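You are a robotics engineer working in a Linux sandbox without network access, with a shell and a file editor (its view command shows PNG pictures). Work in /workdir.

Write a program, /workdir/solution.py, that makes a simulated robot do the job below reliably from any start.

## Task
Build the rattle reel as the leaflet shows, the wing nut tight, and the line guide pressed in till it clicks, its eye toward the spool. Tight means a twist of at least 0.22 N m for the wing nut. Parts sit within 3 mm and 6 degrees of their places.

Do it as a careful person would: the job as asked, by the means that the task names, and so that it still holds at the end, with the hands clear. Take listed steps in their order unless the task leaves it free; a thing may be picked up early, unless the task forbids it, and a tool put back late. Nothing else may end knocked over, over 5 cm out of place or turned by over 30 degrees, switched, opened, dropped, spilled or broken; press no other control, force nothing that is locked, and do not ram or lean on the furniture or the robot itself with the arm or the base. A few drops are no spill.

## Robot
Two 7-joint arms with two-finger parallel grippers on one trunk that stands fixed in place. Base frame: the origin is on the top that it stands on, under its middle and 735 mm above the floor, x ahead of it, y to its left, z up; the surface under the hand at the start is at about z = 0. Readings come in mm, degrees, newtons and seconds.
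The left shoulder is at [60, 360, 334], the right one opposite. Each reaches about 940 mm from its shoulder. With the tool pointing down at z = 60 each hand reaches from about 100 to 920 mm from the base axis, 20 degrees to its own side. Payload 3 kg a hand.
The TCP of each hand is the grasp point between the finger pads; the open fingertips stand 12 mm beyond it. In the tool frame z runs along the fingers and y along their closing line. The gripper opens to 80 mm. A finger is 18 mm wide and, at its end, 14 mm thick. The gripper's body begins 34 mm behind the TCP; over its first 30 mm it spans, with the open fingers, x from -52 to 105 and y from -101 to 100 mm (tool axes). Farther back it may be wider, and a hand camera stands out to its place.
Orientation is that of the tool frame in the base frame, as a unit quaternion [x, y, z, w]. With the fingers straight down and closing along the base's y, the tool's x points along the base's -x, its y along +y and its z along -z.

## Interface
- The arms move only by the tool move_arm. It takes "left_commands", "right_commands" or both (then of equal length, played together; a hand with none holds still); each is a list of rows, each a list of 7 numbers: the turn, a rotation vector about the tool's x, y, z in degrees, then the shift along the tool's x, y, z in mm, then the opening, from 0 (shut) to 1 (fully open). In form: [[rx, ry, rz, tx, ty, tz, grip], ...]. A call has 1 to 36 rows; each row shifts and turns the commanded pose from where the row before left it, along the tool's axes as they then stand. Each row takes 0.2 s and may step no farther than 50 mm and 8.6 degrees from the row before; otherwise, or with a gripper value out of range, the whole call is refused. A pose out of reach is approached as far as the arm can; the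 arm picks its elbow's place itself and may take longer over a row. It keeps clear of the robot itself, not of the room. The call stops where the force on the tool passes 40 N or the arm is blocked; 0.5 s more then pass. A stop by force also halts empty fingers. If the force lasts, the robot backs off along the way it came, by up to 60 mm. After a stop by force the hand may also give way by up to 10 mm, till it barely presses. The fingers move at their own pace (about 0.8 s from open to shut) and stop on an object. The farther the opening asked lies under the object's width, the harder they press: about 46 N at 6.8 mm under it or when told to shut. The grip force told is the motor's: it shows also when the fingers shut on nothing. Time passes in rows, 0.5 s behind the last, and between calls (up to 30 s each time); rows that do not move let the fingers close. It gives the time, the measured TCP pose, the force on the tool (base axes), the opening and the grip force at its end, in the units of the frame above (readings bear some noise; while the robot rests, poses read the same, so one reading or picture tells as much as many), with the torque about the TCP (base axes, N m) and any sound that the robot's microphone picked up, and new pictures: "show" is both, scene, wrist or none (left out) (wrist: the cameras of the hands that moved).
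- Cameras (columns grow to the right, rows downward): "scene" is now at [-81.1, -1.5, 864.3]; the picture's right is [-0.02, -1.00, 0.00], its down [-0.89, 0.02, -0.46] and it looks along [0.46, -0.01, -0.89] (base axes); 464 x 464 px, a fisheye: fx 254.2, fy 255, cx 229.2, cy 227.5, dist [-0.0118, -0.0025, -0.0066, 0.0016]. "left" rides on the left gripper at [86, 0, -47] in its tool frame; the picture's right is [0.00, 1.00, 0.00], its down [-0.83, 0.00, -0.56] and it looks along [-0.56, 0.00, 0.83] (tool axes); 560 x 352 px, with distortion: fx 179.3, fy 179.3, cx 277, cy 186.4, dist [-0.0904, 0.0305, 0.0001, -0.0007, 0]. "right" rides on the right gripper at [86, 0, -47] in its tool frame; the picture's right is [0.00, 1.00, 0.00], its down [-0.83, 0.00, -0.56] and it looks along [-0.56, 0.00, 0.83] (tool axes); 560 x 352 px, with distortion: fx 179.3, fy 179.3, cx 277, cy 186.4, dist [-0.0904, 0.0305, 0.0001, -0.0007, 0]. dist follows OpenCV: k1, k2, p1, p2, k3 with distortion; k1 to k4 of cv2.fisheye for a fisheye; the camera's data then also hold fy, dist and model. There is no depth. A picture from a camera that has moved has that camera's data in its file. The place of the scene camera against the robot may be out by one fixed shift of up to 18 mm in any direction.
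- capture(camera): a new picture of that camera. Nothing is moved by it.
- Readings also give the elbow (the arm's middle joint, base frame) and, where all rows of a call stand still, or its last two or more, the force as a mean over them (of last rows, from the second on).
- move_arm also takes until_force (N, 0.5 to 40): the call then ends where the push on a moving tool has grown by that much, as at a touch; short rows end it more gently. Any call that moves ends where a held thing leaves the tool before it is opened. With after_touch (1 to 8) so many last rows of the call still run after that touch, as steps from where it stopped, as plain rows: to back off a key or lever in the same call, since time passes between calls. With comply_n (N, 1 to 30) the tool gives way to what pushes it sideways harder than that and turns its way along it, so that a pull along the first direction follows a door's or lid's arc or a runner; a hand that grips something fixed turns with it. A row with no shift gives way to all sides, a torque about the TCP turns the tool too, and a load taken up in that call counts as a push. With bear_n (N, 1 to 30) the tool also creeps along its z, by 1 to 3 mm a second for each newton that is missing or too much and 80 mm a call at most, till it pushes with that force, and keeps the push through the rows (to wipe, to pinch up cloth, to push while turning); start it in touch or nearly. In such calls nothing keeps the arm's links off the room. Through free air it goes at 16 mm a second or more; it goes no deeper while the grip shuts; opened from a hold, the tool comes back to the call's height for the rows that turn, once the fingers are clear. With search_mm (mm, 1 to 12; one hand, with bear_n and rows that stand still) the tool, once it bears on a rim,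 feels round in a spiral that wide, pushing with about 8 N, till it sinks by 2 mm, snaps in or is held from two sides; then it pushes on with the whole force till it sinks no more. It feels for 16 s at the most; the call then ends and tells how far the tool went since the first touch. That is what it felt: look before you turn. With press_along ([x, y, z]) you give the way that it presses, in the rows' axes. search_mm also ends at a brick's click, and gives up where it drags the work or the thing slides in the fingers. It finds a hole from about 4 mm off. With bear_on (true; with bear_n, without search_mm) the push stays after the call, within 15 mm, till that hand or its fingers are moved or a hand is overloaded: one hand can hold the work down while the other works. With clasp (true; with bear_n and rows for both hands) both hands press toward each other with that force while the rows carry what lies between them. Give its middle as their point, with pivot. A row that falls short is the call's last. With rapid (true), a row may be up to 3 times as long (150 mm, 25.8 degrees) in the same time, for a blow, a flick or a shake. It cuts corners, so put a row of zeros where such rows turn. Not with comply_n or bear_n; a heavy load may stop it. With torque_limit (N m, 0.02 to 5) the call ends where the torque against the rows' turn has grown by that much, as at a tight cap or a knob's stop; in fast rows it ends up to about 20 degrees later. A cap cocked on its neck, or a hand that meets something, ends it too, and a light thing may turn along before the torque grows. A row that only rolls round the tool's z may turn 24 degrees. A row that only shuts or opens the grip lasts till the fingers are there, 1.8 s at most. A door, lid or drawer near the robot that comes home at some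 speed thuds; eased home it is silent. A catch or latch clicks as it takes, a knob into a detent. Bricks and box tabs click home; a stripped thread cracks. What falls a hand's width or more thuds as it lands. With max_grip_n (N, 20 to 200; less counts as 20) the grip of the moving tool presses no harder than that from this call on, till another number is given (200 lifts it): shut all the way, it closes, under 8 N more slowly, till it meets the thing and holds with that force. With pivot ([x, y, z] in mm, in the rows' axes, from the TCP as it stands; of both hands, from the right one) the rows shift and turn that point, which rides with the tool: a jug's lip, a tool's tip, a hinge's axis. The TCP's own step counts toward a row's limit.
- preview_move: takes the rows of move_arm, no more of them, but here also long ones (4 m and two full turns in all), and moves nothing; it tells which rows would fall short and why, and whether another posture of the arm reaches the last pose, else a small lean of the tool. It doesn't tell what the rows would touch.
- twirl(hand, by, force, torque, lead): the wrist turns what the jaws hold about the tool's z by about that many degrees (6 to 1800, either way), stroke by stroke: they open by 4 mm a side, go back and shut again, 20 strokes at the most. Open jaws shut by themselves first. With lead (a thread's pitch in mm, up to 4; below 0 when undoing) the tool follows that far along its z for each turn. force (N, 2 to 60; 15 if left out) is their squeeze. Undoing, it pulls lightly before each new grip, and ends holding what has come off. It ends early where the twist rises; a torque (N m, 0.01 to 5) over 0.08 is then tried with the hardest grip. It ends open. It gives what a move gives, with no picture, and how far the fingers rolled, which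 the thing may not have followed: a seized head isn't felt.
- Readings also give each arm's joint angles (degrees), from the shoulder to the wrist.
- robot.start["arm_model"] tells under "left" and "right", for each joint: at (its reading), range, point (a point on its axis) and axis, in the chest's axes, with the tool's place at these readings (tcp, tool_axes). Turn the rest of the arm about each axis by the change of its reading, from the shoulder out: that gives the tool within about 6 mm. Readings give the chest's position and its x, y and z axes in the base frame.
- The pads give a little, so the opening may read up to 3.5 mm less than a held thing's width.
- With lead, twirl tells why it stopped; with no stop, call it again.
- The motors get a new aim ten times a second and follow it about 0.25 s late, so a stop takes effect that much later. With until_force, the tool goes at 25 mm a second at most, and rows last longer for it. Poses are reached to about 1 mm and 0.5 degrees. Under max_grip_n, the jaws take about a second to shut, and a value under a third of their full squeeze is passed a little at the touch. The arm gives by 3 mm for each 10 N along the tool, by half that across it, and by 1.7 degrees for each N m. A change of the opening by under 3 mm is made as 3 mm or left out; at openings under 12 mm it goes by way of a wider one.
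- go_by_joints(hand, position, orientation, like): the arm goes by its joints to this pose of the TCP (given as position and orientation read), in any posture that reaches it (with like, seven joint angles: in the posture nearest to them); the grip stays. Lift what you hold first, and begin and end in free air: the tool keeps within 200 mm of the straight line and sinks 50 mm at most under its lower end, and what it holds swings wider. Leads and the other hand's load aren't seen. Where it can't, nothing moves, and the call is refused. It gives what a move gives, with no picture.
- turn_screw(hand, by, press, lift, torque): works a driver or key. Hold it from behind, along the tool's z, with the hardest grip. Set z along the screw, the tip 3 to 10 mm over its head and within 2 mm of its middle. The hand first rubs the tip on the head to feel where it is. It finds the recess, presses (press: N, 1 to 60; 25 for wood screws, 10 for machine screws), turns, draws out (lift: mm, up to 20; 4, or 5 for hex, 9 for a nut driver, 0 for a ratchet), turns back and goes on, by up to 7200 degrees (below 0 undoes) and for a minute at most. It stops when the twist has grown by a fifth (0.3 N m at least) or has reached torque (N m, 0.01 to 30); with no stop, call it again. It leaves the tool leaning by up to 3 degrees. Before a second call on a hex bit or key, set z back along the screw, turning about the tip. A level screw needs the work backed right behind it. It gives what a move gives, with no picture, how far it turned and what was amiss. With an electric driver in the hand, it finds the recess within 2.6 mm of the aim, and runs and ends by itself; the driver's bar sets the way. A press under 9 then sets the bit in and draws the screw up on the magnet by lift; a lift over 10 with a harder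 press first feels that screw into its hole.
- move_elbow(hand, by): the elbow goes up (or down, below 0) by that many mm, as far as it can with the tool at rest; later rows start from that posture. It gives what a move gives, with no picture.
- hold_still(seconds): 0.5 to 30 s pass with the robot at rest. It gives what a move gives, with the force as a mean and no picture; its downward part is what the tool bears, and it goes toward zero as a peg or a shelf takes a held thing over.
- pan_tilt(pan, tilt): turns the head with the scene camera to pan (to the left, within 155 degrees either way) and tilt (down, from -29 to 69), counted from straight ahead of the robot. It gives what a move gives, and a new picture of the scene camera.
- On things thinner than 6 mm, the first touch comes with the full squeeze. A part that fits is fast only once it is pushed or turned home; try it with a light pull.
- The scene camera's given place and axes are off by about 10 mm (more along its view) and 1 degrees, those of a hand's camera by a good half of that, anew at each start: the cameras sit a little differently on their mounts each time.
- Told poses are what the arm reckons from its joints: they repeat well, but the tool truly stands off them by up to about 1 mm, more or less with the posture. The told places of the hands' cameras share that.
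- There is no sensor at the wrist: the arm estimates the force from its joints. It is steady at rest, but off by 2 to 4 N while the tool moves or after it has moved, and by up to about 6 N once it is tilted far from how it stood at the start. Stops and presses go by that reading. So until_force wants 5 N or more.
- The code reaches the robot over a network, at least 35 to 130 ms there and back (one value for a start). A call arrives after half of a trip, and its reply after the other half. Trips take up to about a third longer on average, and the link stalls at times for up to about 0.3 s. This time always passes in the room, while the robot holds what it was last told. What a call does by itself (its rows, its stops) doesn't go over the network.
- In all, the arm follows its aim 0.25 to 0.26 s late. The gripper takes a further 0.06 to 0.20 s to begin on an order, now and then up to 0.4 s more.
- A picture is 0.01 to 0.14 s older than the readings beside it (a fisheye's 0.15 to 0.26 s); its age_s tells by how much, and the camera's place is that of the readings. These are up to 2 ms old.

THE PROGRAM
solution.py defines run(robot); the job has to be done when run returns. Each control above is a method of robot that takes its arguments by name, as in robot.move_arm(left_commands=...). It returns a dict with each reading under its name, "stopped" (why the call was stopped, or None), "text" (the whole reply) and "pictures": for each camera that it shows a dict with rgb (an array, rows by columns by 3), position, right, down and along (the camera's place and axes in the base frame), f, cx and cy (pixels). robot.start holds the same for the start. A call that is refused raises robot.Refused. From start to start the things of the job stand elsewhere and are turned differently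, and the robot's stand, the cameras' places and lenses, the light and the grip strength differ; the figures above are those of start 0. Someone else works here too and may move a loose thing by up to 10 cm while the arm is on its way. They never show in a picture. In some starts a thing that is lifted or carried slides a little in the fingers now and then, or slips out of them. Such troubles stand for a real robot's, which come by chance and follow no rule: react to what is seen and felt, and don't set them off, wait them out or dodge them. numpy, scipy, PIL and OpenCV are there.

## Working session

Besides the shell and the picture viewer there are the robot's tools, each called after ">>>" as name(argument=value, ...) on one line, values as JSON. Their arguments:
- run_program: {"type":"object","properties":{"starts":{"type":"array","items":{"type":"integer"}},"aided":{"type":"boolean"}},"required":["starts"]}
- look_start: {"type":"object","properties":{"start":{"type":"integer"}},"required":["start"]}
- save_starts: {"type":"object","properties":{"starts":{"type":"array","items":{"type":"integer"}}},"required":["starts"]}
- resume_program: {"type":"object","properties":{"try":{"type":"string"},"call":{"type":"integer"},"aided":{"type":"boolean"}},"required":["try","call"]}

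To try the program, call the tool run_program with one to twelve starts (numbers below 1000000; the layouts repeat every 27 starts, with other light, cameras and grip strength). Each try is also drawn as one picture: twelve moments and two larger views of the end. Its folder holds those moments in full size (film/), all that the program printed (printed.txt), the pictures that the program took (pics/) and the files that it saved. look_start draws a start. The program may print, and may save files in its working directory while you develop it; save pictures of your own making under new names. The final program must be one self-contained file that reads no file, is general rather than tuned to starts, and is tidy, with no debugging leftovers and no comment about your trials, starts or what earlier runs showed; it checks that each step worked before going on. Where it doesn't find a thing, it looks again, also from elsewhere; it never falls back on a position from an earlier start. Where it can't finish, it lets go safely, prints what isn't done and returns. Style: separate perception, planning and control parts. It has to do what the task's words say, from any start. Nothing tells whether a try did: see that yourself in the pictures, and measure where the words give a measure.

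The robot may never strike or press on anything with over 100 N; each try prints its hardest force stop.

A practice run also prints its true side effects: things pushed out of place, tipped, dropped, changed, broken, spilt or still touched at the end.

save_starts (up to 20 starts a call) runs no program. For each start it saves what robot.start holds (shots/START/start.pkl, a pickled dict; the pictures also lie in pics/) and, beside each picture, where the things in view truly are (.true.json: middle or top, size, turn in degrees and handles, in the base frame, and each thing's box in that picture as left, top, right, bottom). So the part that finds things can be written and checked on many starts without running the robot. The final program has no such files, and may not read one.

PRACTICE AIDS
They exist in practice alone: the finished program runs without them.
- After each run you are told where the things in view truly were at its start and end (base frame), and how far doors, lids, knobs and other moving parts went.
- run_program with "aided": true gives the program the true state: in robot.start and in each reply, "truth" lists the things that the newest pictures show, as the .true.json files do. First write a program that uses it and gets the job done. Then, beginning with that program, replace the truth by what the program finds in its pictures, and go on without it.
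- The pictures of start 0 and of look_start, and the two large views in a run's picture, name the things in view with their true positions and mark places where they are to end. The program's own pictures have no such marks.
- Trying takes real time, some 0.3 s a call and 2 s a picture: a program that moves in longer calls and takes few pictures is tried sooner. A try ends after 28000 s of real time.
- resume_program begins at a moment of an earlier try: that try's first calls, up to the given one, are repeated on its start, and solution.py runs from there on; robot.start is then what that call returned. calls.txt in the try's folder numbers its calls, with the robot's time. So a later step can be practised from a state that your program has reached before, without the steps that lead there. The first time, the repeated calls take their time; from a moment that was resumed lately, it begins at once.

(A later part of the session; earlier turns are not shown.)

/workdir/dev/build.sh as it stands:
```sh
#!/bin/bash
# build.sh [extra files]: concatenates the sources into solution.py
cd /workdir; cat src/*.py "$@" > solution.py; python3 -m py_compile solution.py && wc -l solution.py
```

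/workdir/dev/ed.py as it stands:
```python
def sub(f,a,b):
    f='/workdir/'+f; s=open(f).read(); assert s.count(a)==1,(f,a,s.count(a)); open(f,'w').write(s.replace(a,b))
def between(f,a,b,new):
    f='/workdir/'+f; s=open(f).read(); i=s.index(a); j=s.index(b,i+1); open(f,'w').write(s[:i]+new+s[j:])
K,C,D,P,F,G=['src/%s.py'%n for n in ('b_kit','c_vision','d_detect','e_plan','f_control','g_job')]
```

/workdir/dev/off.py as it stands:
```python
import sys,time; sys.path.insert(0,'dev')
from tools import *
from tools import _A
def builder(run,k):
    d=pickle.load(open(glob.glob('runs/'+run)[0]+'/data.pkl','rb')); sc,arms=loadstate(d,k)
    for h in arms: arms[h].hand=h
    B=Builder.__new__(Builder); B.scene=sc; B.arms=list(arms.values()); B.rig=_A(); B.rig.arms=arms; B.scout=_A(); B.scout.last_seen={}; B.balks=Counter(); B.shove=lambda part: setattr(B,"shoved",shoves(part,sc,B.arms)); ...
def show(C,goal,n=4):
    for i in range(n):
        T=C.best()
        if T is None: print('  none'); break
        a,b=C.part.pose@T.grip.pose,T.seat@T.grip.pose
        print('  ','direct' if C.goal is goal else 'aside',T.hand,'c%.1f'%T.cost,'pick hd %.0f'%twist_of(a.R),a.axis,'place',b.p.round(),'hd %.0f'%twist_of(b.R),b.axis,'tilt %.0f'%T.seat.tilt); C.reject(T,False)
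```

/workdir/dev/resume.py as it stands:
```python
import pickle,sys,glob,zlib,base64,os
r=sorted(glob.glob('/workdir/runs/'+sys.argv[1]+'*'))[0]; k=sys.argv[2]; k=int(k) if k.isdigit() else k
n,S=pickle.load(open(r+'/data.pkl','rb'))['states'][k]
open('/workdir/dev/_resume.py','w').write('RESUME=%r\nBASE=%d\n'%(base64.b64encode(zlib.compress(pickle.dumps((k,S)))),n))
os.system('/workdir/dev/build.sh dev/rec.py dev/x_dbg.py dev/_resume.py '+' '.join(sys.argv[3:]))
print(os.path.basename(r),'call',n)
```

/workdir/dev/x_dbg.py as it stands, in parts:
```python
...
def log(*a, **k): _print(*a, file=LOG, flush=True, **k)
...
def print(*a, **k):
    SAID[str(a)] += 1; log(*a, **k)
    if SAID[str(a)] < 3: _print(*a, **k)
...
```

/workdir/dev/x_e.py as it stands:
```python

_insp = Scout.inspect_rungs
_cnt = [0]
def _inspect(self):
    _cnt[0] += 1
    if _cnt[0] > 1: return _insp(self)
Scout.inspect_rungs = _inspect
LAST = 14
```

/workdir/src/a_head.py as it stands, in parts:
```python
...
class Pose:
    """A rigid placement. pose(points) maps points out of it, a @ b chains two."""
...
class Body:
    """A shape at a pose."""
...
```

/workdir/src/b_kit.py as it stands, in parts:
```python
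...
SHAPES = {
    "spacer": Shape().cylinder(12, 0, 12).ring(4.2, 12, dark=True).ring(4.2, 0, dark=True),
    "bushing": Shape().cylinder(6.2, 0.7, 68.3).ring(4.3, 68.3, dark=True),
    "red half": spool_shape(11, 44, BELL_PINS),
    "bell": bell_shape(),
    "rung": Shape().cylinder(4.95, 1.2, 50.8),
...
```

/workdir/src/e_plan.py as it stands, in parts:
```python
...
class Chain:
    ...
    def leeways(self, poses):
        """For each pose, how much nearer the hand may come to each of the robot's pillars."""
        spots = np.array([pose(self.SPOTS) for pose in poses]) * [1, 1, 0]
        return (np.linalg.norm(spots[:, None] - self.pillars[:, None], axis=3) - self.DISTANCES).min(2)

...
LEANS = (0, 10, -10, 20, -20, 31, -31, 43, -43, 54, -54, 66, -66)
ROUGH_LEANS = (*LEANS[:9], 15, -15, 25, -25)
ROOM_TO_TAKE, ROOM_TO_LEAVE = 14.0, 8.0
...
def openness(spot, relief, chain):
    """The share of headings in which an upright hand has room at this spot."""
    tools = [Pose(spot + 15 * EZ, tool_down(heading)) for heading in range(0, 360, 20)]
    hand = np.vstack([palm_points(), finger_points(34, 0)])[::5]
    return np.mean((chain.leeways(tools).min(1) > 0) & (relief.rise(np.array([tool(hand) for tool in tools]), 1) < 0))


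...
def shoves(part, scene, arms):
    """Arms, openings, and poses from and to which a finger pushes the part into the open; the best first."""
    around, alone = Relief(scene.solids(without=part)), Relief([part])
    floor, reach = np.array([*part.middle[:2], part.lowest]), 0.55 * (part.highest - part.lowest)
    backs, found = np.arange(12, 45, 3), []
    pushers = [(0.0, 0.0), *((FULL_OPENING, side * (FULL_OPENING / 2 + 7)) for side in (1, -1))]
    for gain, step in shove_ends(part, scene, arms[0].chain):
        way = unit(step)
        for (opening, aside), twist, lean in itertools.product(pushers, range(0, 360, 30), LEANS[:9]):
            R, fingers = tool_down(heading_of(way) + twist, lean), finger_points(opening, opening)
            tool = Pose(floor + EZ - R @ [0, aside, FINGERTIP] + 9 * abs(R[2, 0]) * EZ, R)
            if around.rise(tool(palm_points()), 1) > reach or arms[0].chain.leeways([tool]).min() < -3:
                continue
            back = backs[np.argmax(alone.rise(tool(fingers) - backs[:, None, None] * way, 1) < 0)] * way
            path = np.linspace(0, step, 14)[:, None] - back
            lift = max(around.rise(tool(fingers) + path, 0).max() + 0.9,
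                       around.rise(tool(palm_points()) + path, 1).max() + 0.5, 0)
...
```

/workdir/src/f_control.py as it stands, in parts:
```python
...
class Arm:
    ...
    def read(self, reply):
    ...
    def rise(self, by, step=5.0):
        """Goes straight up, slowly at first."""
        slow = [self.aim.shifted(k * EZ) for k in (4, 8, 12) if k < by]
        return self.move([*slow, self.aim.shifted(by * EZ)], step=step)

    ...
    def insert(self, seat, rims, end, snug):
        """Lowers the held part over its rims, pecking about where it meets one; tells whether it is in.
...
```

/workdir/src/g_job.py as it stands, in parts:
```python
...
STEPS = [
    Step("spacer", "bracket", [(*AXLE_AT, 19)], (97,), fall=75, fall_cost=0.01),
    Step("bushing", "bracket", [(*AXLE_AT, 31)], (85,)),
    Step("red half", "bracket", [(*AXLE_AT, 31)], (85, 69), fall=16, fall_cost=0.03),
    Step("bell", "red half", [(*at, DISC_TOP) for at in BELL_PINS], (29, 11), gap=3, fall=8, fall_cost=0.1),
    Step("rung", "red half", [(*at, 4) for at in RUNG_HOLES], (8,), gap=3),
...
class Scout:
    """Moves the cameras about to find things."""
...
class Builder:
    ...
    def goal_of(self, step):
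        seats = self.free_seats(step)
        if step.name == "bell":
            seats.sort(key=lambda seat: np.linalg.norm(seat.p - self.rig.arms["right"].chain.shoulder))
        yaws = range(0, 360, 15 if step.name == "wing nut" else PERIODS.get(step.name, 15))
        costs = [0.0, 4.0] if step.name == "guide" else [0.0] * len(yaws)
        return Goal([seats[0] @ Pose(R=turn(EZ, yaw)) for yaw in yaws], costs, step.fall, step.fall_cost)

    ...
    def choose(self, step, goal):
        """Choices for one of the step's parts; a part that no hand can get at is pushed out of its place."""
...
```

```bash
cd /workdir; cat > /tmp/e.py <<'EOF'
import sys; sys.path.insert(0,'dev')
from ed import *
sub(P,"ROUGH_LEANS = (*LEANS[:9], 15, -15, 25, -25)","ROUGH_LEANS = (*LEANS[:11], 15, -15, 25, -25)")
sub(P,"range(0, 360, 30), LEANS[:9]):","range(0, 360, 30), LEANS[:11]):")
sub(P,'''    """The share of headings in which an upright hand has room at this spot."""''','''    """The share of headings in which an upright hand has room at this spot; near a pillar they count for less."""''')
sub(P,'''    return np.mean((chain.leeways(tools).min(1) > 0) & (relief.rise(np.array([tool(hand) for tool in tools]), 1) < 0))
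''','''    clear = relief.rise(np.array([tool(hand) for tool in tools]), 1) < 0
    return np.mean(clear * np.clip(chain.leeways(tools).min(1) / 60 + 0.7, 0, 1))
''')
EOF
python3 /tmp/e.py; cat > dev/t.py <<'EOF'
from off import *
B=builder('069_start365','c201'); sc=B.scene
for spot in [(176,-324),(172,-367),(160,-290),(150,-440),(130,-250),(185,-340)]:
    part=Body(SHAPES['bell'],Pose([*spot,0.]),'bell'); sc.loose.append(part)
    print(spot); t0=time.time()
    goal=B.goal_of(STEPS[3])
    try: C=B.choose(STEPS[3],goal); show(C,goal,3)
    except Mishap as m: print(m)
    for a,o,s,e in shoves(part,sc,B.arms)[:4]: print('    shove',a.hand,o,s.p,s.axis,e.p-s.p,a.chain.leeways([s,e]).min(1))
    print('  t %.0f'%(time.time()-t0))
    sc.loose=[p for p in sc.loose if p is not part]
EOF
python3 -c "import sys,os;sys.path.insert(0,'dev');exec(open('dev/t.py').read())"
```

```text
(176, -324)
   direct right c15.5 pick hd -30 [-0.7   0.4  -0.59] place [ 329. -221.   76.] hd -15 [-0.78  0.21 -0.59] tilt 0
  none
    shove left 80.0 [ 209.37 -323.83   17.33] [-0.26 -0.45 -0.86] [  70.   -121.24    0.  ] [ 2.41 35.98]
    shove left 80.0 [ 204.28 -333.01   16.18] [-0.26 -0.45 -0.86] [ 77.94 -45.     0.  ] [-3.48 43.99]
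    shove right 80.0 [ 206.76 -339.51   18.88] [-0.59 -0.34 -0.73] [  -0. -140.    0.] [ 5.15 14.33]
    shove right 80.0 [ 206.76 -384.51   18.88] [-0.59 -0.34 -0.73] [ 0. 50.  0.] [8.7  5.69]
  t 7
(172, -367)
no bell lies where a hand can take it
    shove right 80.0 [ 189.12 -392.44   20.24] [-0.78 -0.21 -0.59] [  36.23 -135.23    0.  ] [ 9.54 76.02]
    shove right 80.0 [ 195.12 -387.14   20.24] [-0.7  -0.4  -0.59] [  70.   -121.24    0.  ] [13.73 83.91]
    shove right 80.0 [ 205.73 -374.02   16.13] [-0.48 -0.48 -0.73] [  36.23 -135.23    0.  ] [ 5.05 36.56]
    shove right 80.0 [ 178.93 -394.97   20.24] [-0.78 -0.21 -0.59] [ 98.99 -98.99   0.  ] [  0.29 116.56]
  t 9
(160, -290)
no bell lies where a hand can take it
  t 8
(150, -440)
   aside right c9.9 pick hd -45 [-0.57  0.57 -0.59] place [289. -80.  33.] hd 135 [ 0.57 -0.57 -0.59] tilt 0
   aside right c12.7 pick hd -15 [-0.78  0.21 -0.59] place [289. -80.  33.] hd 135 [ 0.57 -0.57 -0.59] tilt 0
   aside right c13.8 pick hd -75 [-0.21  0.78 -0.59] place [289. -80.  33.] hd 135 [ 0.57 -0.57 -0.59] tilt 0
    shove right 80.0 [ 158.39 -469.     16.13] [-0.68  0.   -0.73] [  -0. -140.    0.] [ 8.68 88.42]
    shove right 80.0 [ 159.95 -469.     20.24] [-0.81  0.   -0.59] [  -0. -140.    0.] [18.54 94.72]
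    shove right 80.0 [ 179.   -449.95   20.24] [ 0.    0.81 -0.59] [140.   0.   0.] [11.64 96.14]
    shove right 80.0 [ 152.11 -470.59   20.24] [-0.78  0.21 -0.59] [ -36.23 -135.23    0.  ] [20.11 88.67]
  t 10
(130, -250)
no bell lies where a hand can take it
    shove left 80.0 [ 122.76 -220.69   18.88] [-0.59 -0.34 -0.73] [-25.   43.3   0. ] [12.03 42.83]
    shove left 80.0 [ 115.43 -223.56   18.88] [-0.48 -0.48 -0.73] [-35.36  35.36   0.  ] [ 4.41 32.66]
    shove left 80.0 [ 119.14 -222.78   23.76] [-0.3  -0.17 -0.94] [-25.   43.3   0. ] [ 3.09 18.67]
    shove left 80.0 [ 120.03 -219.23   15.64] [-0.24 -0.24 -0.94] [-48.3   12.94   0.  ] [8.24 3.8 ]
  t 7
(185, -340)
   direct right c10.7 pick hd -30 [-0.7   0.4  -0.59] place [ 329. -221.   76.] hd -15 [-0.78  0.21 -0.59] tilt 0
  none
    shove right 80.0 [ 206.76 -360.92   16.13] [-0.59 -0.34 -0.73] [  70.   -121.24    0.  ] [ 4.95 83.54]
    shove right 80.0 [ 184.45 -368.81   20.43] [-0.81 -0.   -0.59] [  70.   -121.24    0.  ] [  1.67 110.16]
    shove right 80.0 [ 206.76 -360.92   16.13] [-0.59 -0.34 -0.73] [ 45.   -77.94   0.  ] [ 4.95 55.6 ]
    shove right 80.0 [ 200.61 -365.84   16.13] [-0.66 -0.18 -0.73] [  36.23 -135.23    0.  ] [-2.85 71.09]
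  t 7
```

```bash
cd /workdir; echo -e "\nLAST = 6" > dev/x_e.py; python3 dev/resume.py 069_start365 c201 dev/x_e.py
```

```text
2744 solution.py
069_start365 call 201
```

>>> resume_program(try="069_start365", call=201, aided=true)

```text
start 365: the program ran to its end; ended at 483 s after 113 calls; force stops 0; side effects: none; picture: runs/077_start365/film.png
truly, at the start (base frame, mm): spool spacer middle [245.0, -275.0, 18.0], turned -43.0 degrees; spool bushing middle [377.0, -111.0, 47.0], turned -45.0 degrees; red spool half middle [139.0, -115.0, 34.0], turned -131.0 degrees; cream spool half middle [183.0, 16.0, 24.0], turned 139.0 degrees; reel bell middle [295.0, -118.0, 21.0], turned -152.0 degrees; reel bell middle [249.0, -331.0, 9.0], turned -163.0 degrees; spool rung middle [451.0, -249.0, 42.0], turned -45.0 degrees; spool rung middle [487.0, -284.0, 42.0], turned -45.0 degrees; spool rung middle [522.0, -320.0, 42.0], turned -45.0 degrees; spool rung middle [490.0, -210.0, 42.0], turned -45.0 degrees; spool rung middle [525.0, -245.0, 42.0], turned -45.0 degrees; spool rung middle [561.0, -281.0, 42.0], turned -45.0 degrees; drag washer middle [419.0, -153.0, 22.0], turned -45.0 degrees; wing nut middle [414.0, -311.0, 22.0], turned -150.0 degrees; line guide middle [430.0, -411.0, 49.0], turned -45.0 degrees; reel leaflet middle [516.0, 6.0, 133.0], turned -46.0 degrees
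truly, at the end (base frame, mm): spool bushing middle [304.0, -215.0, 78.0], turned -61.0 degrees; red spool half middle [304.0, -214.0, 65.0], turned -164.0 degrees; cream spool half middle [183.0, 16.0, 24.0], turned 139.0 degrees; reel bell middle [298.0, -193.0, 64.0], turned -82.0 degrees; reel bell middle [288.0, -231.0, 64.0], turned -95.0 degrees; reel bell middle [326.0, -219.0, 64.0], turned -172.0 degrees; drag washer middle [419.0, -153.0, 22.0], turned -45.0 degrees; wing nut middle [284.0, -33.0, 22.0], turned -90.0 degrees; reel bracket middle [288.0, -199.0, 70.0], turned -45.0 degrees; reel parts board middle [320.0, -168.0, 18.0], turned -45.0 degrees; reel leaflet middle [516.0, 6.0, 133.0], turned -46.0 degrees; orange cloth middle [659.0, -479.0, 22.0], its own corners [[566.0, -492.0, 13.0], [646.0, -501.0, 1.0], [671.0, -584.0, 20.0], [679.0, -371.0, 1.0]], 25% lying open
  SHOVE left [ 209.5 -324.5   17.3] [ 279.5 -445.8   17.3] [-0.3 -0.4 -0.9]
Trying again: no bell lies where a hand can take it.
FAIL at 6 call 314  raise Stuck('LAST')                                                         ^^^^^^^^^^^^^^^^^^^ <run_path>.Stuck: LAST
```

```bash
cd /workdir; cp -r src dev/src_bak11; cat dev/x_drop.py; cat dev/x_last.py dev/x_l3.py
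```

```text
# ---- development: forced drops
_rng = np.random.default_rng(globals().get('SEED', 0)); _left = Counter(DROPS)
_drive = Rig.drive
def _drop_drive(rig, arm, goal, then, floor):
    if arm.held is None or _left[arm.held.name] <= 0 or getattr(rig, 'no_drop', False): return _drive(rig, arm, goal, then, floor)
    for way in rig.ways(arm, arm.aim, arm.joints, goal, arm.cloud(), floor):
        if arm.can_follow(way):
            _left[arm.held.name] -= 1; rig.no_drop = True
            rows = arm.rows_through(way); k = int(_rng.integers(0, min(len(rows), 30))); rows = rows[:k + 2]
            for r, _ in rows[k:]: r[6] = (arm.width + 6) / 80
            arm.send([r for r, _ in rows]); arm.aim = rows[-1][1]; o = arm.opening; arm.set_opening(arm.grip.width + 8); arm.set_opening(0); arm.look()
            name = arm.held.name
            print(' DROP', name, k, arm.pose.p.round(), [(np.round(t['centre']), round(t['tilt'])) for t in arm.robot.truth if NAMES.get(t['name']) == name and not any(np.linalg.norm(b.middle - t['centre']) < 8 for b in rig.scene.loose + rig.scene.built if b.name == name)])
            return False
    return False
Rig.drive = _drop_drive
hook(Builder, 'fit_part', lambda B, *a: setattr(B.rig, 'no_drop', False))
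LAST = 6
LAST = 3
```

```bash
cd /workdir; cat > dev/x_drop2.py <<'EOF'

DROPS = {}
EOF
cat >> dev/x_drop3.py <<'EOF'

_survey = Scout.survey
def _survey2(self):
    global _rng
    _rng = np.random.default_rng(int(ROBOT.start['pictures']['scene']['rgb'].astype(np.int64).sum() % 100003))
    names = ['washer', 'wing nut', 'guide', 'bell', 'rung', 'cream half', 'spacer', 'bushing', 'red half']
    p = np.array([4, 3, 2, 2, 1, 1, 1, 1, 1.]); _left.update(_rng.choice(names, 2, replace=False, p=p / p.sum()).tolist()); log('drops', dict(_left))
    _survey(self)
Scout.survey = _survey2
EOF
dev/build.sh dev/rec.py dev/x_dbg.py dev/x_drop2.py dev/x_drop.py dev/x_drop3.py
```

```text
2769 solution.py
```

>>> run_program(starts=[378,379,380,381,382,383,386,387,390,393], aided=true)

```text
start 378: the program ran to its end; ended at 1673 s after 1522 calls; force stops 0; side effects: none; picture: runs/078_start378/film.png
truly, at the start (base frame, mm): spool spacer middle [93.0, -107.0, 18.0], turned 54.0 degrees; spool bushing middle [377.0, -111.0, 47.0], turned -45.0 degrees; red spool half middle [176.0, -250.0, 31.0], turned -33.0 degrees; cream spool half middle [238.0, 26.0, 24.0], turned -45.0 degrees; reel bell middle [479.0, -337.0, 21.0], turned 136.0 degrees; reel bell middle [469.0, -466.0, 9.0], turned -80.0 degrees; reel bell middle [635.0, -277.0, 9.0], turned -77.0 degrees; spool rung middle [451.0, -249.0, 42.0], turned -45.0 degrees; spool rung middle [487.0, -284.0, 42.0], turned -45.0 degrees; spool rung middle [522.0, -320.0, 42.0], turned -45.0 degrees; spool rung middle [490.0, -210.0, 42.0], turned -45.0 degrees; spool rung middle [525.0, -245.0, 42.0], turned -45.0 degrees; spool rung middle [561.0, -281.0, 42.0], turned -45.0 degrees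; drag washer middle [419.0, -153.0, 22.0], turned -45.0 degrees; wing nut middle [497.0, -428.0, 10.0], turned 123.0 degrees; line guide middle [430.0, -411.0, 49.0], turned -45.0 degrees
truly, at the end (base frame, mm): red spool half middle [303.0, -215.0, 65.0], turned -46.0 degrees; cream spool half middle [303.0, -215.0, 99.0], turned -169.0 degrees; spool rung middle [315.0, -179.0, 73.0], turned -49.0 degrees; spool rung middle [292.0, -251.0, 73.0], turned -59.0 degrees; spool rung middle [340.0, -207.0, 73.0], turned -142.0 degrees; spool rung middle [266.0, -223.0, 73.0], turned -73.0 degrees; spool rung middle [278.0, -187.0, 73.0], turned -42.0 degrees; spool rung middle [329.0, -243.0, 73.0], turned -166.0 degrees; drag washer middle [303.0, -215.0, 113.0], turned -98.0 degrees; wing nut middle [304.0, -214.0, 125.0], turned 178.0 degrees; line guide middle [248.0, -158.0, 52.0], turned 133.0 degrees; reel bracket middle [288.0, -198.0, 70.0], turned -45.0 degrees; reel parts board middle [320.0, -168.0, 18.0], turned -45.0 degrees; reel leaflet middle [503.0, 30.0, 133.0], turned -47.0 degrees
Trying again: no spacer lies where a hand can take it.
 DROP washer 5 [ 303. -215.  148.] [(array([ 325., -185.,  100.]), 0)]
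Trying again: the washer didn't stay in its place.
  screwed True 2229 0.03
 DROP guide 1 [ 383. -343.  131.] [(array([ 380., -410.,   18.]), 90)]
Trying again: the guide slipped out of the fingers.
 HARD 1107 right [ 237.4 -155.5   65. ] [-0.7  1.2 -0.6] stopped in row 2 (right hand): the arm was blocked (arm near the robot's body); 
  STOP 1107 [ 237.4 -155.5   65. ] stopped in row 2 (right hand): the arm was blocked (arm near the robot's body); the comman
 HARD 1109 right [ 237.5 -156.8   64. ] [1.6 0.1 0.9] stopped in row 1 (right hand): the arm was blocked (arm near the robot's body); 
  STOP 1109 [ 237.5 -156.8   64. ] stopped in row 1 (right hand): the arm was blocked (arm near the robot's body); the comman
  REACH 1114 time: 1624.7 | left_position: [421.5, 262.9, 429.5] | left_orientation: [0.13, 0.992, 0.002, -0.007] | left_wrist_force: [0.8, 1.2, 1.1] | left_wrist_torque: [-0.29, 0.31, -0.03] | left_width: 49.5 | left_grasp_f
 HARD 1114 right [ 236.5 -155.5   77.4] [ 0.9  0.8 -2. ] stopped in row 6 (right hand): the arm was blocked (arm near the robot's body); 
  STOP 1114 [ 236.5 -155.5   77.4] stopped in row 6 (right hand): the arm was blocked (arm near the robot's body); the comman
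  UNWIND right False
  UNWIND right False
FAIL at 16 call 1522    raise Stuck(f"the {arm.hand} arm can't get out of the way") <run_path>.Stuck: the right arm can't get out of the way

start 379: the program ran to its end; ended at 1395 s after 803 calls; force stops 0; side effects: none; picture: runs/078_start379/film.png
truly, at the start (base frame, mm): spool bushing middle [377.0, -111.0, 47.0], turned -45.0 degrees; red spool half middle [293.0, -30.0, 34.0], turned 34.0 degrees; cream spool half middle [178.0, 69.0, 24.0], turned -49.0 degrees; reel bell middle [535.0, -192.0, 21.0], turned 104.0 degrees; reel bell middle [310.0, -346.0, 21.0], turned -41.0 degrees; reel bell middle [269.0, -358.0, 9.0], turned 109.0 degrees; spool rung middle [451.0, -249.0, 42.0], turned -45.0 degrees; spool rung middle [487.0, -284.0, 42.0], turned -45.0 degrees; spool rung middle [522.0, -320.0, 42.0], turned -45.0 degrees; spool rung middle [490.0, -210.0, 42.0], turned -45.0 degrees; spool rung middle [525.0, -245.0, 42.0], turned -45.0 degrees; spool rung middle [561.0, -281.0, 42.0], turned -45.0 degrees; drag washer middle [419.0, -153.0, 22.0], turned -45.0 degrees; wing nut middle [399.0, -471.0, 10.0], turned 147.0 degrees; line guide middle [430.0, -411.0, 49.0], turned -45.0 degrees; reel leaflet middle [527.0, -5.0, 133.0], turned -46.0 degrees
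truly, at the end (base frame, mm): red spool half middle [304.0, -215.0, 65.0], turned 75.0 degrees; cream spool half middle [304.0, -214.0, 99.0], turned -166.0 degrees; reel bell middle [326.0, -219.0, 64.0], turned 52.0 degrees; reel bell middle [290.0, -230.0, 64.0], turned 57.0 degrees; reel bell middle [299.0, -193.0, 64.0], turned 177.0 degrees; spool rung middle [294.0, -251.0, 73.0], turned -107.0 degrees; spool rung middle [315.0, -178.0, 73.0], turned -52.0 degrees; spool rung middle [341.0, -205.0, 73.0], turned -133.0 degrees; spool rung middle [268.0, -224.0, 73.0], turned -45.0 degrees; spool rung middle [278.0, -187.0, 73.0], turned -62.0 degrees; line guide middle [248.0, -158.0, 52.0], turned 133.0 degrees
 DROP wing nut 22 [ 260. -107.  105.] [(array([ 301., -114.,   21.]), 90)]
Trying again: the wing nut slipped out of the fingers.
  SHOVE left [ 330.5 -130.3   25.7] [252.6 -85.3  25.7] [ 0.  0. -1.]
Trying again: the red half lies a little off.
  screwed True 2261 -0.01
 DROP guide 10 [ 246. -152.  112.] [(array([ 126., -256.,    6.]), 90)]
Trying again: the guide didn't stay in its place.
  SHOVE left [ 136.5 -226.4   21.2] [  72.9 -162.8   21.2] [-0.5 -0.1 -0.9]
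Trying again: no guide lies where a hand can take it.
END call 803 t 1395 short 13 0

start 380: the program ran to its end; ended at 1125 s after 688 calls; force stops 0; side effects: none; picture: runs/078_start380/film.png
truly, at the start (base frame, mm): spool spacer middle [180.0, -211.0, 18.0], turned 25.0 degrees; spool bushing middle [377.0, -111.0, 47.0], turned -45.0 degrees; red spool half middle [98.0, -134.0, 34.0], turned -145.0 degrees; cream spool half middle [181.0, 23.0, 24.0], turned -179.0 degrees; reel bell middle [447.0, -351.0, 21.0], turned -158.0 degrees; reel bell middle [278.0, -351.0, 7.0], turned -29.0 degrees; reel bell middle [487.0, -441.0, 9.0], turned -96.0 degrees; spool rung middle [451.0, -249.0, 42.0], turned -45.0 degrees; spool rung middle [487.0, -284.0, 42.0], turned -45.0 degrees; spool rung middle [522.0, -320.0, 42.0], turned -45.0 degrees; spool rung middle [490.0, -210.0, 42.0], turned -45.0 degrees; spool rung middle [525.0, -245.0, 42.0], turned -45.0 degrees; spool rung middle [561.0, -281.0, 42.0], turned -45.0 degrees; drag washer middle [419.0, -153.0, 22.0], turned -45.0 degrees; wing nut middle [598.0, -257.0, 22.0], turned -41.0 degrees; line guide middle [430.0, -411.0, 49.0], turned -45.0 degrees
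truly, at the end (base frame, mm): red spool half middle [303.0, -214.0, 65.0], turned -168.0 degrees; cream spool half middle [304.0, -214.0, 99.0], turned -170.0 degrees; spool rung middle [279.0, -185.0, 73.0], turned -64.0 degrees; spool rung middle [340.0, -206.0, 73.0], turned -132.0 degrees; spool rung middle [316.0, -178.0, 73.0], turned -63.0 degrees; spool rung middle [291.0, -250.0, 73.0], turned -50.0 degrees; spool rung middle [329.0, -243.0, 73.0], turned -61.0 degrees; drag washer middle [303.0, -214.0, 113.0], turned -115.0 degrees; wing nut middle [303.0, -214.0, 125.0], turned -152.0 degrees; line guide middle [248.0, -157.0, 52.0], turned -45.0 degrees
 DROP spacer 7 [ 304. -215.  152.] [(array([ 304., -215.,   37.]), 0)]
Trying again: the bell isn't where it was.
Trying again: a rung doesn't stand upright.
Trying again: a rung doesn't stand upright.
 DROP washer 5 [ 304. -215.  147.] [(array([ 276., -234.,  101.]), 180)]
Trying again: the washer didn't stay in its place.
  screwed True 2226 0.03
END call 688 t 1125 short 0 0

start 381: the program ran to its end; ended at 1004 s after 593 calls; force stops 0; side effects: none; picture: runs/078_start381/film.png
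truly, at the start (base frame, mm): spool spacer middle [327.0, -105.0, 18.0], turned 92.0 degrees; spool bushing middle [377.0, -111.0, 47.0], turned -45.0 degrees; red spool half middle [144.0, -69.0, 34.0], turned -45.0 degrees; cream spool half middle [251.0, 12.0, 24.0], turned 63.0 degrees; reel bell middle [345.0, -359.0, 21.0], turned 97.0 degrees; reel bell middle [593.0, -319.0, 7.0], turned -118.0 degrees; reel bell middle [393.0, -189.0, 21.0], turned -91.0 degrees; spool rung middle [451.0, -249.0, 42.0], turned -45.0 degrees; spool rung middle [487.0, -284.0, 42.0], turned -45.0 degrees; spool rung middle [522.0, -320.0, 42.0], turned -45.0 degrees; spool rung middle [490.0, -210.0, 42.0], turned -45.0 degrees; spool rung middle [525.0, -245.0, 42.0], turned -45.0 degrees; spool rung middle [561.0, -281.0, 42.0], turned -45.0 degrees; drag washer middle [419.0, -153.0, 22.0], turned -45.0 degrees; line guide middle [430.0, -411.0, 49.0], turned -45.0 degrees; reel leaflet middle [512.0, 18.0, 133.0], turned -43.0 degrees
truly, at the end (base frame, mm): red spool half middle [304.0, -214.0, 65.0], turned -45.0 degrees; cream spool half middle [304.0, -214.0, 99.0], turned -45.0 degrees; spool rung middle [277.0, -187.0, 73.0], turned -16.0 degrees; spool rung middle [314.0, -178.0, 73.0], turned -60.0 degrees; spool rung middle [341.0, -204.0, 73.0], turned -165.0 degrees; spool rung middle [267.0, -224.0, 73.0], turned -90.0 degrees; spool rung middle [294.0, -251.0, 73.0], turned -56.0 degrees; spool rung middle [331.0, -241.0, 73.0], turned -164.0 degrees; drag washer middle [304.0, -215.0, 113.0], turned 20.0 degrees; wing nut middle [303.0, -215.0, 125.0], turned 112.0 degrees; line guide middle [248.0, -157.0, 52.0], turned -45.0 degrees; reel leaflet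 middle [512.0, 18.0, 133.0], turned -43.0 degrees
 DROP spacer 5 [ 304. -215.  152.] [(array([ 304., -215.,   37.]), 0)]
  REACH 106 time: 209.8 | left_position: [422.8, 263.6, 428.9] | left_orientation: [0.131, 0.991, 0.0, -0.01] | left_wrist_force: [-0.7, -1.0, 0.1] | left_wrist_torque: [-0.02, 0.09, -0.04] | left_width: 20.2 | left_grasp_fo
  ELBOW right [291.1 -75.8 119.2] [ 116.5   28.2  -27.9  155.7   91.6  -32.6 -179.6] [ 116.4   28.   -27.8  155.8   91.5  -32.7 -179.7] True
  REACH 107 time: 210.8 | left_position: [422.7, 263.6, 428.9] | left_orientation: [0.132, 0.991, 0.0, -0.01] | left_wrist_force: [-0.8, -1.0, 0.1] | left_wrist_torque: [-0.02, 0.06, -0.05] | left_width: 20.2 | left_grasp_fo
  STOP 107 [291.6 -74.6  64.3] reach
Trying again: the arm didn't get there with the bell.
  REACH 113 time: 217.3 | left_position: [422.8, 263.6, 429.0] | left_orientation: [0.132, 0.991, 0.0, -0.01] | left_wrist_force: [-0.8, -0.7, -0.4] | left_wrist_torque: [0.04, -0.08, -0.11] | left_width: 20.2 | left_grasp_f
  ELBOW right [291.7 -75.9 115.3] [ 137.7   38.   -45.8  154.9  100.4  -18.7 -182.8] [ 116.7   28.7  -28.1  156.1   89.9  -31.9 -178. ] True
  REACH 114 time: 218.3 | left_position: [422.6, 263.5, 428.9] | left_orientation: [0.132, 0.991, 0.0, -0.01] | left_wrist_force: [-0.7, -0.9, -0.4] | left_wrist_torque: [0.09, -0.09, 0.0] | left_width: 20.2 | left_grasp_for
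  STOP 114 [291.8 -75.1  62.4] reach
  REACH 124 time: 229.2 | left_position: [422.7, 263.6, 428.9] | left_orientation: [0.132, 0.991, 0.0, -0.01] | left_wrist_force: [-0.4, -0.9, -0.5] | left_wrist_torque: [0.14, -0.11, 0.0] | left_width: 20.2 | left_grasp_for
  ELBOW right [327.2 -26.7 103.5] [-32.8  44.7  60.4 163.8 -14.4 -24.1 117.9] [-32.8  44.3  60.7 163.7 -14.2 -23.5 118.3] True
 DROP washer 5 [ 304. -215.  148.] [(array([ 276., -232.,  101.]), 180)]
Trying again: the washer didn't stay in its place.
  screwed True 2218 0.08
END call 593 t 1004 short 6 0

start 382: the program ran to its end; ended at 3499 s after 1602 calls; force stops 0; side effects: none; picture: runs/078_start382/film.png
truly, at the start (base frame, mm): spool spacer middle [146.0, -94.0, 18.0], turned 60.0 degrees; spool bushing middle [377.0, -111.0, 47.0], turned -45.0 degrees; red spool half middle [168.0, -266.0, 29.0], turned -48.0 degrees; cream spool half middle [267.0, -8.0, 24.0], turned 48.0 degrees; reel bell middle [619.0, -227.0, 9.0], turned 103.0 degrees; reel bell middle [395.0, -190.0, 21.0], turned 75.0 degrees; reel bell middle [523.0, -182.0, 21.0], turned 110.0 degrees; spool rung middle [451.0, -249.0, 42.0], turned -45.0 degrees; spool rung middle [487.0, -284.0, 42.0], turned -45.0 degrees; spool rung middle [522.0, -320.0, 42.0], turned -45.0 degrees; spool rung middle [490.0, -210.0, 42.0], turned -45.0 degrees; spool rung middle [525.0, -245.0, 42.0], turned -45.0 degrees; spool rung middle [561.0, -281.0, 42.0], turned -45.0 degrees; drag washer middle [419.0, -153.0, 22.0], turned -45.0 degrees; wing nut middle [205.0, -109.0, 22.0], turned 167.0 degrees; line guide middle [430.0, -411.0, 49.0], turned -45.0 degrees
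truly, at the end (base frame, mm): spool bushing middle [393.0, -179.0, 18.0], turned 164.0 degrees; red spool half middle [168.0, -266.0, 29.0], turned -48.0 degrees; cream spool half middle [267.0, -8.0, 24.0], turned 48.0 degrees; reel bell middle [619.0, -227.0, 9.0], turned 103.0 degrees; reel bell middle [523.0, -182.0, 21.0], turned 110.0 degrees; spool rung middle [451.0, -249.0, 42.0], turned -45.0 degrees; spool rung middle [487.0, -284.0, 42.0], turned -45.0 degrees; spool rung middle [522.0, -320.0, 42.0], turned -45.0 degrees; spool rung middle [490.0, -210.0, 42.0], turned -45.0 degrees; spool rung middle [525.0, -245.0, 42.0], turned -45.0 degrees; spool rung middle [561.0, -281.0, 42.0], turned -45.0 degrees; line guide middle [430.0, -411.0, 49.0], turned -45.0 degrees; orange cloth middle [659.0, -479.0, 22.0], its own corners [[566.0, -492.0, 13.0], [646.0, -501.0, 1.0], [671.0, -584.0, 20.0], [679.0, -371.0, 1.0]], 25% lying open; reel leaflet middle [496.0, 23.0, 133.0], turned -46.0 degrees
  STOP 82 [ 328.8 -178.8  192. ] stopped in row 4 (left hand): the held thing left the tool; the commanded pose is now the 
Trying again: the bushing slipped out of the fingers.
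Trying again: no bushing lies where a hand can take it.
Trying again: no bushing lies where a hand can take it.
FAIL at 1 call 1602  2214, in find     raise Stuck(f"the {name} is nowhere to be seen") <run_path>.Stuck: the bushing is nowhere to be seen

start 383: the program ran to its end; ended at 1106 s after 608 calls; force stops 0; side effects: none; picture: runs/078_start383/film.png
truly, at the start (base frame, mm): spool spacer middle [320.0, -19.0, 18.0], turned 29.0 degrees; spool bushing middle [377.0, -111.0, 47.0], turned -45.0 degrees; red spool half middle [144.0, -69.0, 34.0], turned -45.0 degrees; cream spool half middle [238.0, 26.0, 24.0], turned -45.0 degrees; reel bell middle [336.0, -397.0, 9.0], turned 113.0 degrees; reel bell middle [554.0, -369.0, 9.0], turned -18.0 degrees; reel bell middle [467.0, -452.0, 9.0], turned 113.0 degrees; spool rung middle [451.0, -249.0, 42.0], turned -45.0 degrees; spool rung middle [487.0, -284.0, 42.0], turned -45.0 degrees; spool rung middle [522.0, -320.0, 42.0], turned -45.0 degrees; spool rung middle [490.0, -210.0, 42.0], turned -45.0 degrees; spool rung middle [525.0, -245.0, 42.0], turned -45.0 degrees; spool rung middle [561.0, -281.0, 42.0], turned -45.0 degrees; drag washer middle [419.0, -153.0, 22.0], turned -45.0 degrees; wing nut middle [245.0, -256.0, 22.0], turned -33.0 degrees; line guide middle [430.0, -411.0, 49.0], turned -45.0 degrees
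truly, at the end (base frame, mm): red spool half middle [304.0, -215.0, 65.0], turned -42.0 degrees; cream spool half middle [304.0, -215.0, 99.0], turned -102.0 degrees; spool rung middle [297.0, -253.0, 73.0], turned -96.0 degrees; spool rung middle [268.0, -228.0, 73.0], turned -102.0 degrees; spool rung middle [341.0, -204.0, 73.0], turned -147.0 degrees; spool rung middle [312.0, -178.0, 73.0], turned -59.0 degrees; spool rung middle [276.0, -190.0, 73.0], turned -42.0 degrees; spool rung middle [333.0, -241.0, 73.0], turned -162.0 degrees; drag washer middle [303.0, -214.0, 113.0], turned 25.0 degrees; wing nut middle [303.0, -215.0, 125.0], turned 118.0 degrees; line guide middle [248.0, -157.0, 52.0], turned -45.0 degrees; reel leaflet middle [520.0, 9.0, 133.0], turned -43.0 degrees
 DROP rung 2 [ 348. -197.  135.] [(array([ 395., -223.,   38.]), 0)]
Trying again: the rung slipped out of the fingers.
 DROP washer 0 [ 402. -162.  105.] [(array([ 419., -153.,   22.]), 0)]
Trying again: the washer slipped out of the fingers.
  screwed True 2229 0.09
END call 608 t 1106 short 0 0

start 386: the program ran to its end; ended at 1277 s after 776 calls; force stops 1, the hardest at 40 N; side effects: none; picture: runs/078_start386/film.png
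truly, at the start (base frame, mm): spool spacer middle [298.0, -104.0, 18.0], turned 158.0 degrees; spool bushing middle [377.0, -111.0, 47.0], turned -45.0 degrees; red spool half middle [84.0, -117.0, 34.0], turned -75.0 degrees; cream spool half middle [210.0, 36.0, 24.0], turned -173.0 degrees; reel bell middle [499.0, -160.0, 21.0], turned -64.0 degrees; reel bell middle [651.0, -296.0, 9.0], turned -45.0 degrees; reel bell middle [573.0, -366.0, 9.0], turned -25.0 degrees; spool rung middle [451.0, -249.0, 42.0], turned -45.0 degrees; spool rung middle [487.0, -284.0, 42.0], turned -45.0 degrees; spool rung middle [522.0, -320.0, 42.0], turned -45.0 degrees; spool rung middle [490.0, -210.0, 42.0], turned -45.0 degrees; spool rung middle [525.0, -245.0, 42.0], turned -45.0 degrees; spool rung middle [561.0, -281.0, 42.0], turned -45.0 degrees; drag washer middle [419.0, -153.0, 22.0], turned -45.0 degrees; wing nut middle [215.0, -301.0, 7.0], turned 122.0 degrees; line guide middle [430.0, -411.0, 49.0], turned -45.0 degrees
truly, at the end (base frame, mm): red spool half middle [304.0, -215.0, 65.0], turned 73.0 degrees; cream spool half middle [304.0, -214.0, 99.0], turned -167.0 degrees; spool rung middle [341.0, -206.0, 73.0], turned -60.0 degrees; spool rung middle [278.0, -186.0, 73.0], turned -62.0 degrees; spool rung middle [330.0, -242.0, 73.0], turned -61.0 degrees; spool rung middle [293.0, -251.0, 73.0], turned -109.0 degrees; spool rung middle [315.0, -179.0, 73.0], turned -91.0 degrees; drag washer middle [304.0, -215.0, 113.0], turned 2.0 degrees; wing nut middle [304.0, -215.0, 125.0], turned 55.0 degrees; line guide middle [248.0, -157.0, 52.0], turned -45.0 degrees; reel leaflet middle [509.0, 19.0, 133.0], turned -42.0 degrees
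 DROP wing nut 3 [ 230. -256.   98.] [(array([ 178., -310.,    7.]), 123)]
Trying again: the wing nut slipped out of the fingers.
  SHOVE left [ 205.8 -300.4   16.1] [ 275.8 -421.7   16.1] [-0.3 -0.4 -0.9]
 DROP washer 8 [ 354. -188.  133.] [(array([ 366., -182.,   14.]), 0)]
Trying again: the washer slipped out of the fingers.
  SHOVE right [ 385.7 -205.3   28.2] [315.7 -84.1  28.2] [-0.4 -0.3 -0.9]
Trying again: no washer lies where a hand can take it.
  SHOVE left [ 361.  -172.9   28.1] [291.  -51.7  28.1] [-0.4 -0.3 -0.9]
Trying again: no washer lies where a hand can take it.
  SHOVE left [ 361.3 -174.2   28.1] [291.3 -53.   28.1] [-0.4 -0.3 -0.9]
 HARD 607 left [278.5 -73.2  24.1] [ 0.6 -1.6  1.2] stopped in row 1 (left hand): the force on the tool passed its limit at 40 N (th
  STOP 607 [278.5 -73.2  24.1] stopped in row 1 (left hand): the force on the tool passed its limit at 40 N (the readings
  SHOVE left [278.8 -73.2  25.2] [265.9 -24.9  25.2] [ 0.  0. -1.]
  screwed True 2230 -0.12
END call 776 t 1277 short 28 0

start 387: the program ran to its end; ended at 1141 s after 695 calls; force stops 0; side effects: none; picture: runs/078_start387/film.png
truly, at the start (base frame, mm): spool spacer middle [294.0, -387.0, 6.0], turned 127.0 degrees; spool bushing middle [377.0, -111.0, 47.0], turned -45.0 degrees; red spool half middle [125.0, -203.0, 30.0], turned -31.0 degrees; cream spool half middle [240.0, -7.0, 24.0], turned 134.0 degrees; reel bell middle [609.0, -371.0, 9.0], turned 37.0 degrees; reel bell middle [376.0, -475.0, 9.0], turned 100.0 degrees; reel bell middle [599.0, -268.0, 21.0], turned -101.0 degrees; spool rung middle [451.0, -249.0, 42.0], turned -45.0 degrees; spool rung middle [487.0, -284.0, 42.0], turned -45.0 degrees; spool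 rung middle [522.0, -320.0, 42.0], turned -45.0 degrees; spool rung middle [490.0, -210.0, 42.0], turned -45.0 degrees; spool rung middle [525.0, -245.0, 42.0], turned -45.0 degrees; spool rung middle [561.0, -281.0, 42.0], turned -45.0 degrees; drag washer middle [419.0, -153.0, 22.0], turned -45.0 degrees; wing nut middle [250.0, -364.0, 10.0], turned -41.0 degrees; line guide middle [430.0, -411.0, 49.0], turned -45.0 degrees
truly, at the end (base frame, mm): red spool half middle [304.0, -213.0, 65.0], turned -57.0 degrees; cream spool half middle [303.0, -213.0, 99.0], turned 123.0 degrees; reel bell middle [322.0, -224.0, 64.0], turned -172.0 degrees; spool rung middle [324.0, -245.0, 73.0], turned 154.0 degrees; spool rung middle [321.0, -179.0, 73.0], turned -71.0 degrees; spool rung middle [342.0, -211.0, 73.0], turned -129.0 degrees; line guide middle [247.0, -157.0, 52.0], turned -48.0 degrees; reel leaflet middle [517.0, 11.0, 133.0], turned -42.0 degrees
 DROP spacer 16 [ 302. -242.  150.] [(array([ 304., -246.,   37.]), 180)]
Trying again: the spacer slipped out of the fingers.
Trying again: a rung doesn't stand upright.
Trying again: a rung doesn't stand upright.
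  screwed True 2241 -0.11
 DROP guide 6 [ 291. -217.  181.] [(array([ 364., -328.,   18.]), 90)]
Trying again: the guide slipped out of the fingers.
END call 695 t 1141 short 0 0

start 390: the program ran to its end; ended at 2762 s after 1893 calls; force stops 0; side effects: none; picture: runs/078_start390/film.png
truly, at the start (base frame, mm): spool spacer middle [414.0, -279.0, 18.0], turned -161.0 degrees; spool bushing middle [377.0, -111.0, 47.0], turned -45.0 degrees; red spool half middle [91.0, -116.0, 34.0], turned 53.0 degrees; cream spool half middle [215.0, -308.0, 19.0], turned -101.0 degrees; reel bell middle [373.0, -179.0, 21.0], turned -130.0 degrees; reel bell middle [466.0, -142.0, 21.0], turned 137.0 degrees; reel bell middle [320.0, -341.0, 21.0], turned 33.0 degrees; spool rung middle [451.0, -249.0, 42.0], turned -45.0 degrees; spool rung middle [487.0, -284.0, 42.0], turned -45.0 degrees; spool rung middle [522.0, -320.0, 42.0], turned -45.0 degrees; spool rung middle [490.0, -210.0, 42.0], turned -45.0 degrees; spool rung middle [525.0, -245.0, 42.0], turned -45.0 degrees; spool rung middle [561.0, -281.0, 42.0], turned -45.0 degrees; drag washer middle [419.0, -153.0, 22.0], turned -45.0 degrees; wing nut middle [645.0, -257.0, 10.0], turned 50.0 degrees; line guide middle [430.0, -411.0, 49.0], turned -45.0 degrees
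truly, at the end (base frame, mm): red spool half middle [302.0, -215.0, 65.0], turned 76.0 degrees; cream spool half middle [303.0, -215.0, 99.0], turned 17.0 degrees; reel bell middle [287.0, -230.0, 64.0], turned -126.0 degrees; reel bell middle [323.0, -220.0, 64.0], turned -126.0 degrees; reel bell middle [296.0, -194.0, 64.0], turned 84.0 degrees; spool rung middle [311.0, -178.0, 73.0], turned -45.0 degrees; spool rung middle [339.0, -204.0, 73.0], turned -133.0 degrees; spool rung middle [293.0, -252.0, 73.0], turned -56.0 degrees; spool rung middle [330.0, -241.0, 73.0], turned -146.0 degrees; line guide middle [430.0, -411.0, 49.0], turned -45.0 degrees; orange cloth middle [659.0, -479.0, 22.0], its own corners [[566.0, -492.0, 13.0], [646.0, -501.0, 1.0], [671.0, -584.0, 20.0], [679.0, -371.0, 1.0]], 25% lying open; reel leaflet middle [533.0, -6.0, 133.0], turned -47.0 degrees; reel parts board middle [320.0, -168.0, 18.0], turned -45.0 degrees; reel bracket middle [287.0, -199.0, 70.0], turned -45.0 degrees
 DROP wing nut 19 [ 304. -215.  154.] [(array([ 329., -242.,  106.]), 124)]
Trying again: the wing nut didn't stay in its place.
  STOP 533 [ 289.5 -167.7  157.2] stopped in row 14 (right hand): the held thing left the tool; the commanded pose is now th
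Trying again: the wing nut slipped out of the fingers.
Trying again: no wing nut lies where a hand can take it.
Trying again: no wing nut lies where a hand can take it.
FAIL at 14 call 1893 2214, in find     raise Stuck(f"the {name} is nowhere to be seen") <run_path>.Stuck: the wing nut is nowhere to be seen

start 393: the program ran to its end; ended at 1163 s after 673 calls; force stops 0; side effects: none; picture: runs/078_start393/film.png
truly, at the start (base frame, mm): spool spacer middle [545.0, -441.0, 6.0], turned 135.0 degrees; spool bushing middle [377.0, -111.0, 47.0], turned -45.0 degrees; red spool half middle [142.0, -231.0, 30.0], turned 11.0 degrees; cream spool half middle [238.0, 26.0, 24.0], turned -45.0 degrees; reel bell middle [291.0, -373.0, 9.0], turned 104.0 degrees; reel bell middle [444.0, -496.0, 9.0], turned 2.0 degrees; reel bell middle [202.0, -307.0, 9.0], turned -167.0 degrees; spool rung middle [451.0, -249.0, 42.0], turned -45.0 degrees; spool rung middle [487.0, -284.0, 42.0], turned -45.0 degrees; spool rung middle [522.0, -320.0, 42.0], turned -45.0 degrees; spool rung middle [490.0, -210.0, 42.0], turned -45.0 degrees; spool rung middle [525.0, -245.0, 42.0], turned -45.0 degrees; spool rung middle [561.0, -281.0, 42.0], turned -45.0 degrees; drag washer middle [419.0, -153.0, 22.0], turned -45.0 degrees; wing nut middle [402.0, -393.0, 22.0], turned -127.0 degrees; line guide middle [430.0, -411.0, 49.0], turned -45.0 degrees
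truly, at the end (base frame, mm): red spool half middle [305.0, -215.0, 65.0], turned -44.0 degrees; cream spool half middle [304.0, -215.0, 99.0], turned -43.0 degrees; spool rung middle [332.0, -241.0, 73.0], turned -43.0 degrees; spool rung middle [341.0, -204.0, 73.0], turned -28.0 degrees; spool rung middle [268.0, -226.0, 73.0], turned -15.0 degrees; spool rung middle [313.0, -178.0, 73.0], turned -88.0 degrees; spool rung middle [277.0, -189.0, 73.0], turned -58.0 degrees; spool rung middle [296.0, -252.0, 73.0], turned 77.0 degrees; drag washer middle [304.0, -215.0, 113.0], turned -69.0 degrees; wing nut middle [304.0, -215.0, 125.0], turned 62.0 degrees; line guide middle [248.0, -158.0, 52.0], turned -45.0 degrees; reel leaflet middle [510.0, 14.0, 133.0], turned -44.0 degrees
 DROP red half 0 [ 144. -228.  137.] [(array([ 139., -233.,   29.]), 8)]
Trying again: the red half slipped out of the fingers.
Trying again: the red half has slid too far in the fingers.
 DROP washer 1 [ 361. -184.  133.] [(array([ 388., -171.,   14.]), 0)]
Trying again: the washer slipped out of the fingers.
  SHOVE left [ 413.8 -191.2   27.5] [314.8 -92.2  27.5] [-0.2 -0.2 -0.9]
Trying again: no washer lies where a hand can take it.
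  SHOVE left [ 410.6 -185.6   28.1] [311.6 -86.6  28.1] [-0.4 -0.4 -0.9]
Trying again: no washer lies where a hand can take it.
  screwed True 2239 0.11
END call 673 t 1162 short 0 0
```

```bash
cd /workdir; grep -v "^  ODD" runs/078_start382/log.txt | cut -c1-210 | sed -n '7,60p'
```

```text
 search wing nut 7 [(np.float64(0.72), array([ 204., -108.,   22.]), 0), (np.float64(0.33), array([665., -91.,   9.]), 80)]
0 place_part spacer call 50 t 92 short 0
 take l c0.6 lean 0 hd 180>-120 fall 51 agr 0.88 moved [0.4 0.2 0. ] w 22.8/24
 held 0.74 end 50.8 d [-0.3 -0.1 -0.2] [ 0.2 -0.2  0. ] off [ 0.2 -0.2 -0.7] 
 seen True 0.97 n102 [ 0.   0.2 -0.1] true (array([ 1.1, -0.5, -0.4]), 121.0, 0)
1 place_part bushing call 70 t 137 short 0
 take l c2.5 lean 0 hd -105>-120 fall 0 agr 0.47 moved [-0.1 -0.4  0. ] w 11.2/12
  STOP 82 [ 328.8 -178.8  192. ] stopped in row 4 (left hand): the held thing left the tool; the commanded pose is now the 
Trying again: the bushing slipped out of the fingers.
1 place_part bushing call 84 t 154 short 0
 search bushing 3 [(np.float64(0.42), array([ 390., -177.,   19.]), 91)]
 search bushing 3 []
 search bushing 7 [(np.float64(0.33), array([ 669., -379.,    7.]), 90)]
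 search bushing 3 []
 search bushing 3 []
 search bushing 3 []
 search bushing 3 []
 search bushing 0 []
 search bushing 3 [(np.float64(0.53), array([ 599., -522.,    7.]), 94), (np.float64(0.49), array([ 608., -529.,    6.]), 94)]
 search bushing 3 [(np.float64(0.36), array([ 608., -531.,    7.]), 93)]
 search bushing 3 []
 search bushing 0 []
 search bushing 1 []
 search bushing 2 []
 search bushing 0 []
 search bushing 3 [(np.float64(0.4), array([ 571., -448.,    7.]), 88)]
 search bushing 3 []
 search bushing 3 [(np.float64(0.38), array([ 393., -177.,   31.]), 65)]
 search bushing 3 []
 search bushing 3 []
 search bushing 3 [(np.float64(0.37), array([ 658., -419.,    9.]), 94)]
 search bushing 3 []
 search bushing 3 []
 search bushing 3 [(np.float64(0.42), array([ 656., -477.,   34.]), 0), (np.float64(0.36), array([ 675., -506.,    6.]), 89)]
 search bushing 3 [(np.float64(0.36), array([ 665., -453.,    8.]), 87)]
 search bushing 3 [(np.float64(0.35), array([ 643., -507.,   13.]), 98)]
Trying again: no bushing lies where a hand can take it.
1 place_part bushing call 606 t 1314 short 132
 search bushing 3 [(np.float64(0.42), array([ 391., -178.,   19.]), 89)]
 search bushing 3 []
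 search bushing 7 []
 search bushing 3 []
 search bushing 3 []
 search bushing 3 [(np.float64(0.55), array([ 594., -533.,    9.]), 86), (np.float64(0.35), array([ 570., -493.,   34.]), 0)]
 search bushing 3 [(np.float64(0.41), array([ 650., -511.,   10.]), 87)]
 search bushing 3 []
 search bushing 0 []
 search bushing 3 [(np.float64(0.53), array([ 605., -524.,    6.]), 92), (np.float64(0.49), array([ 694., -551.,    6.]), 88)]
 search bushing 3 []
 search bushing 3 []
 search bushing 0 []
 search bushing 1 []
 search bushing 2 []
 search bushing 0 []
```

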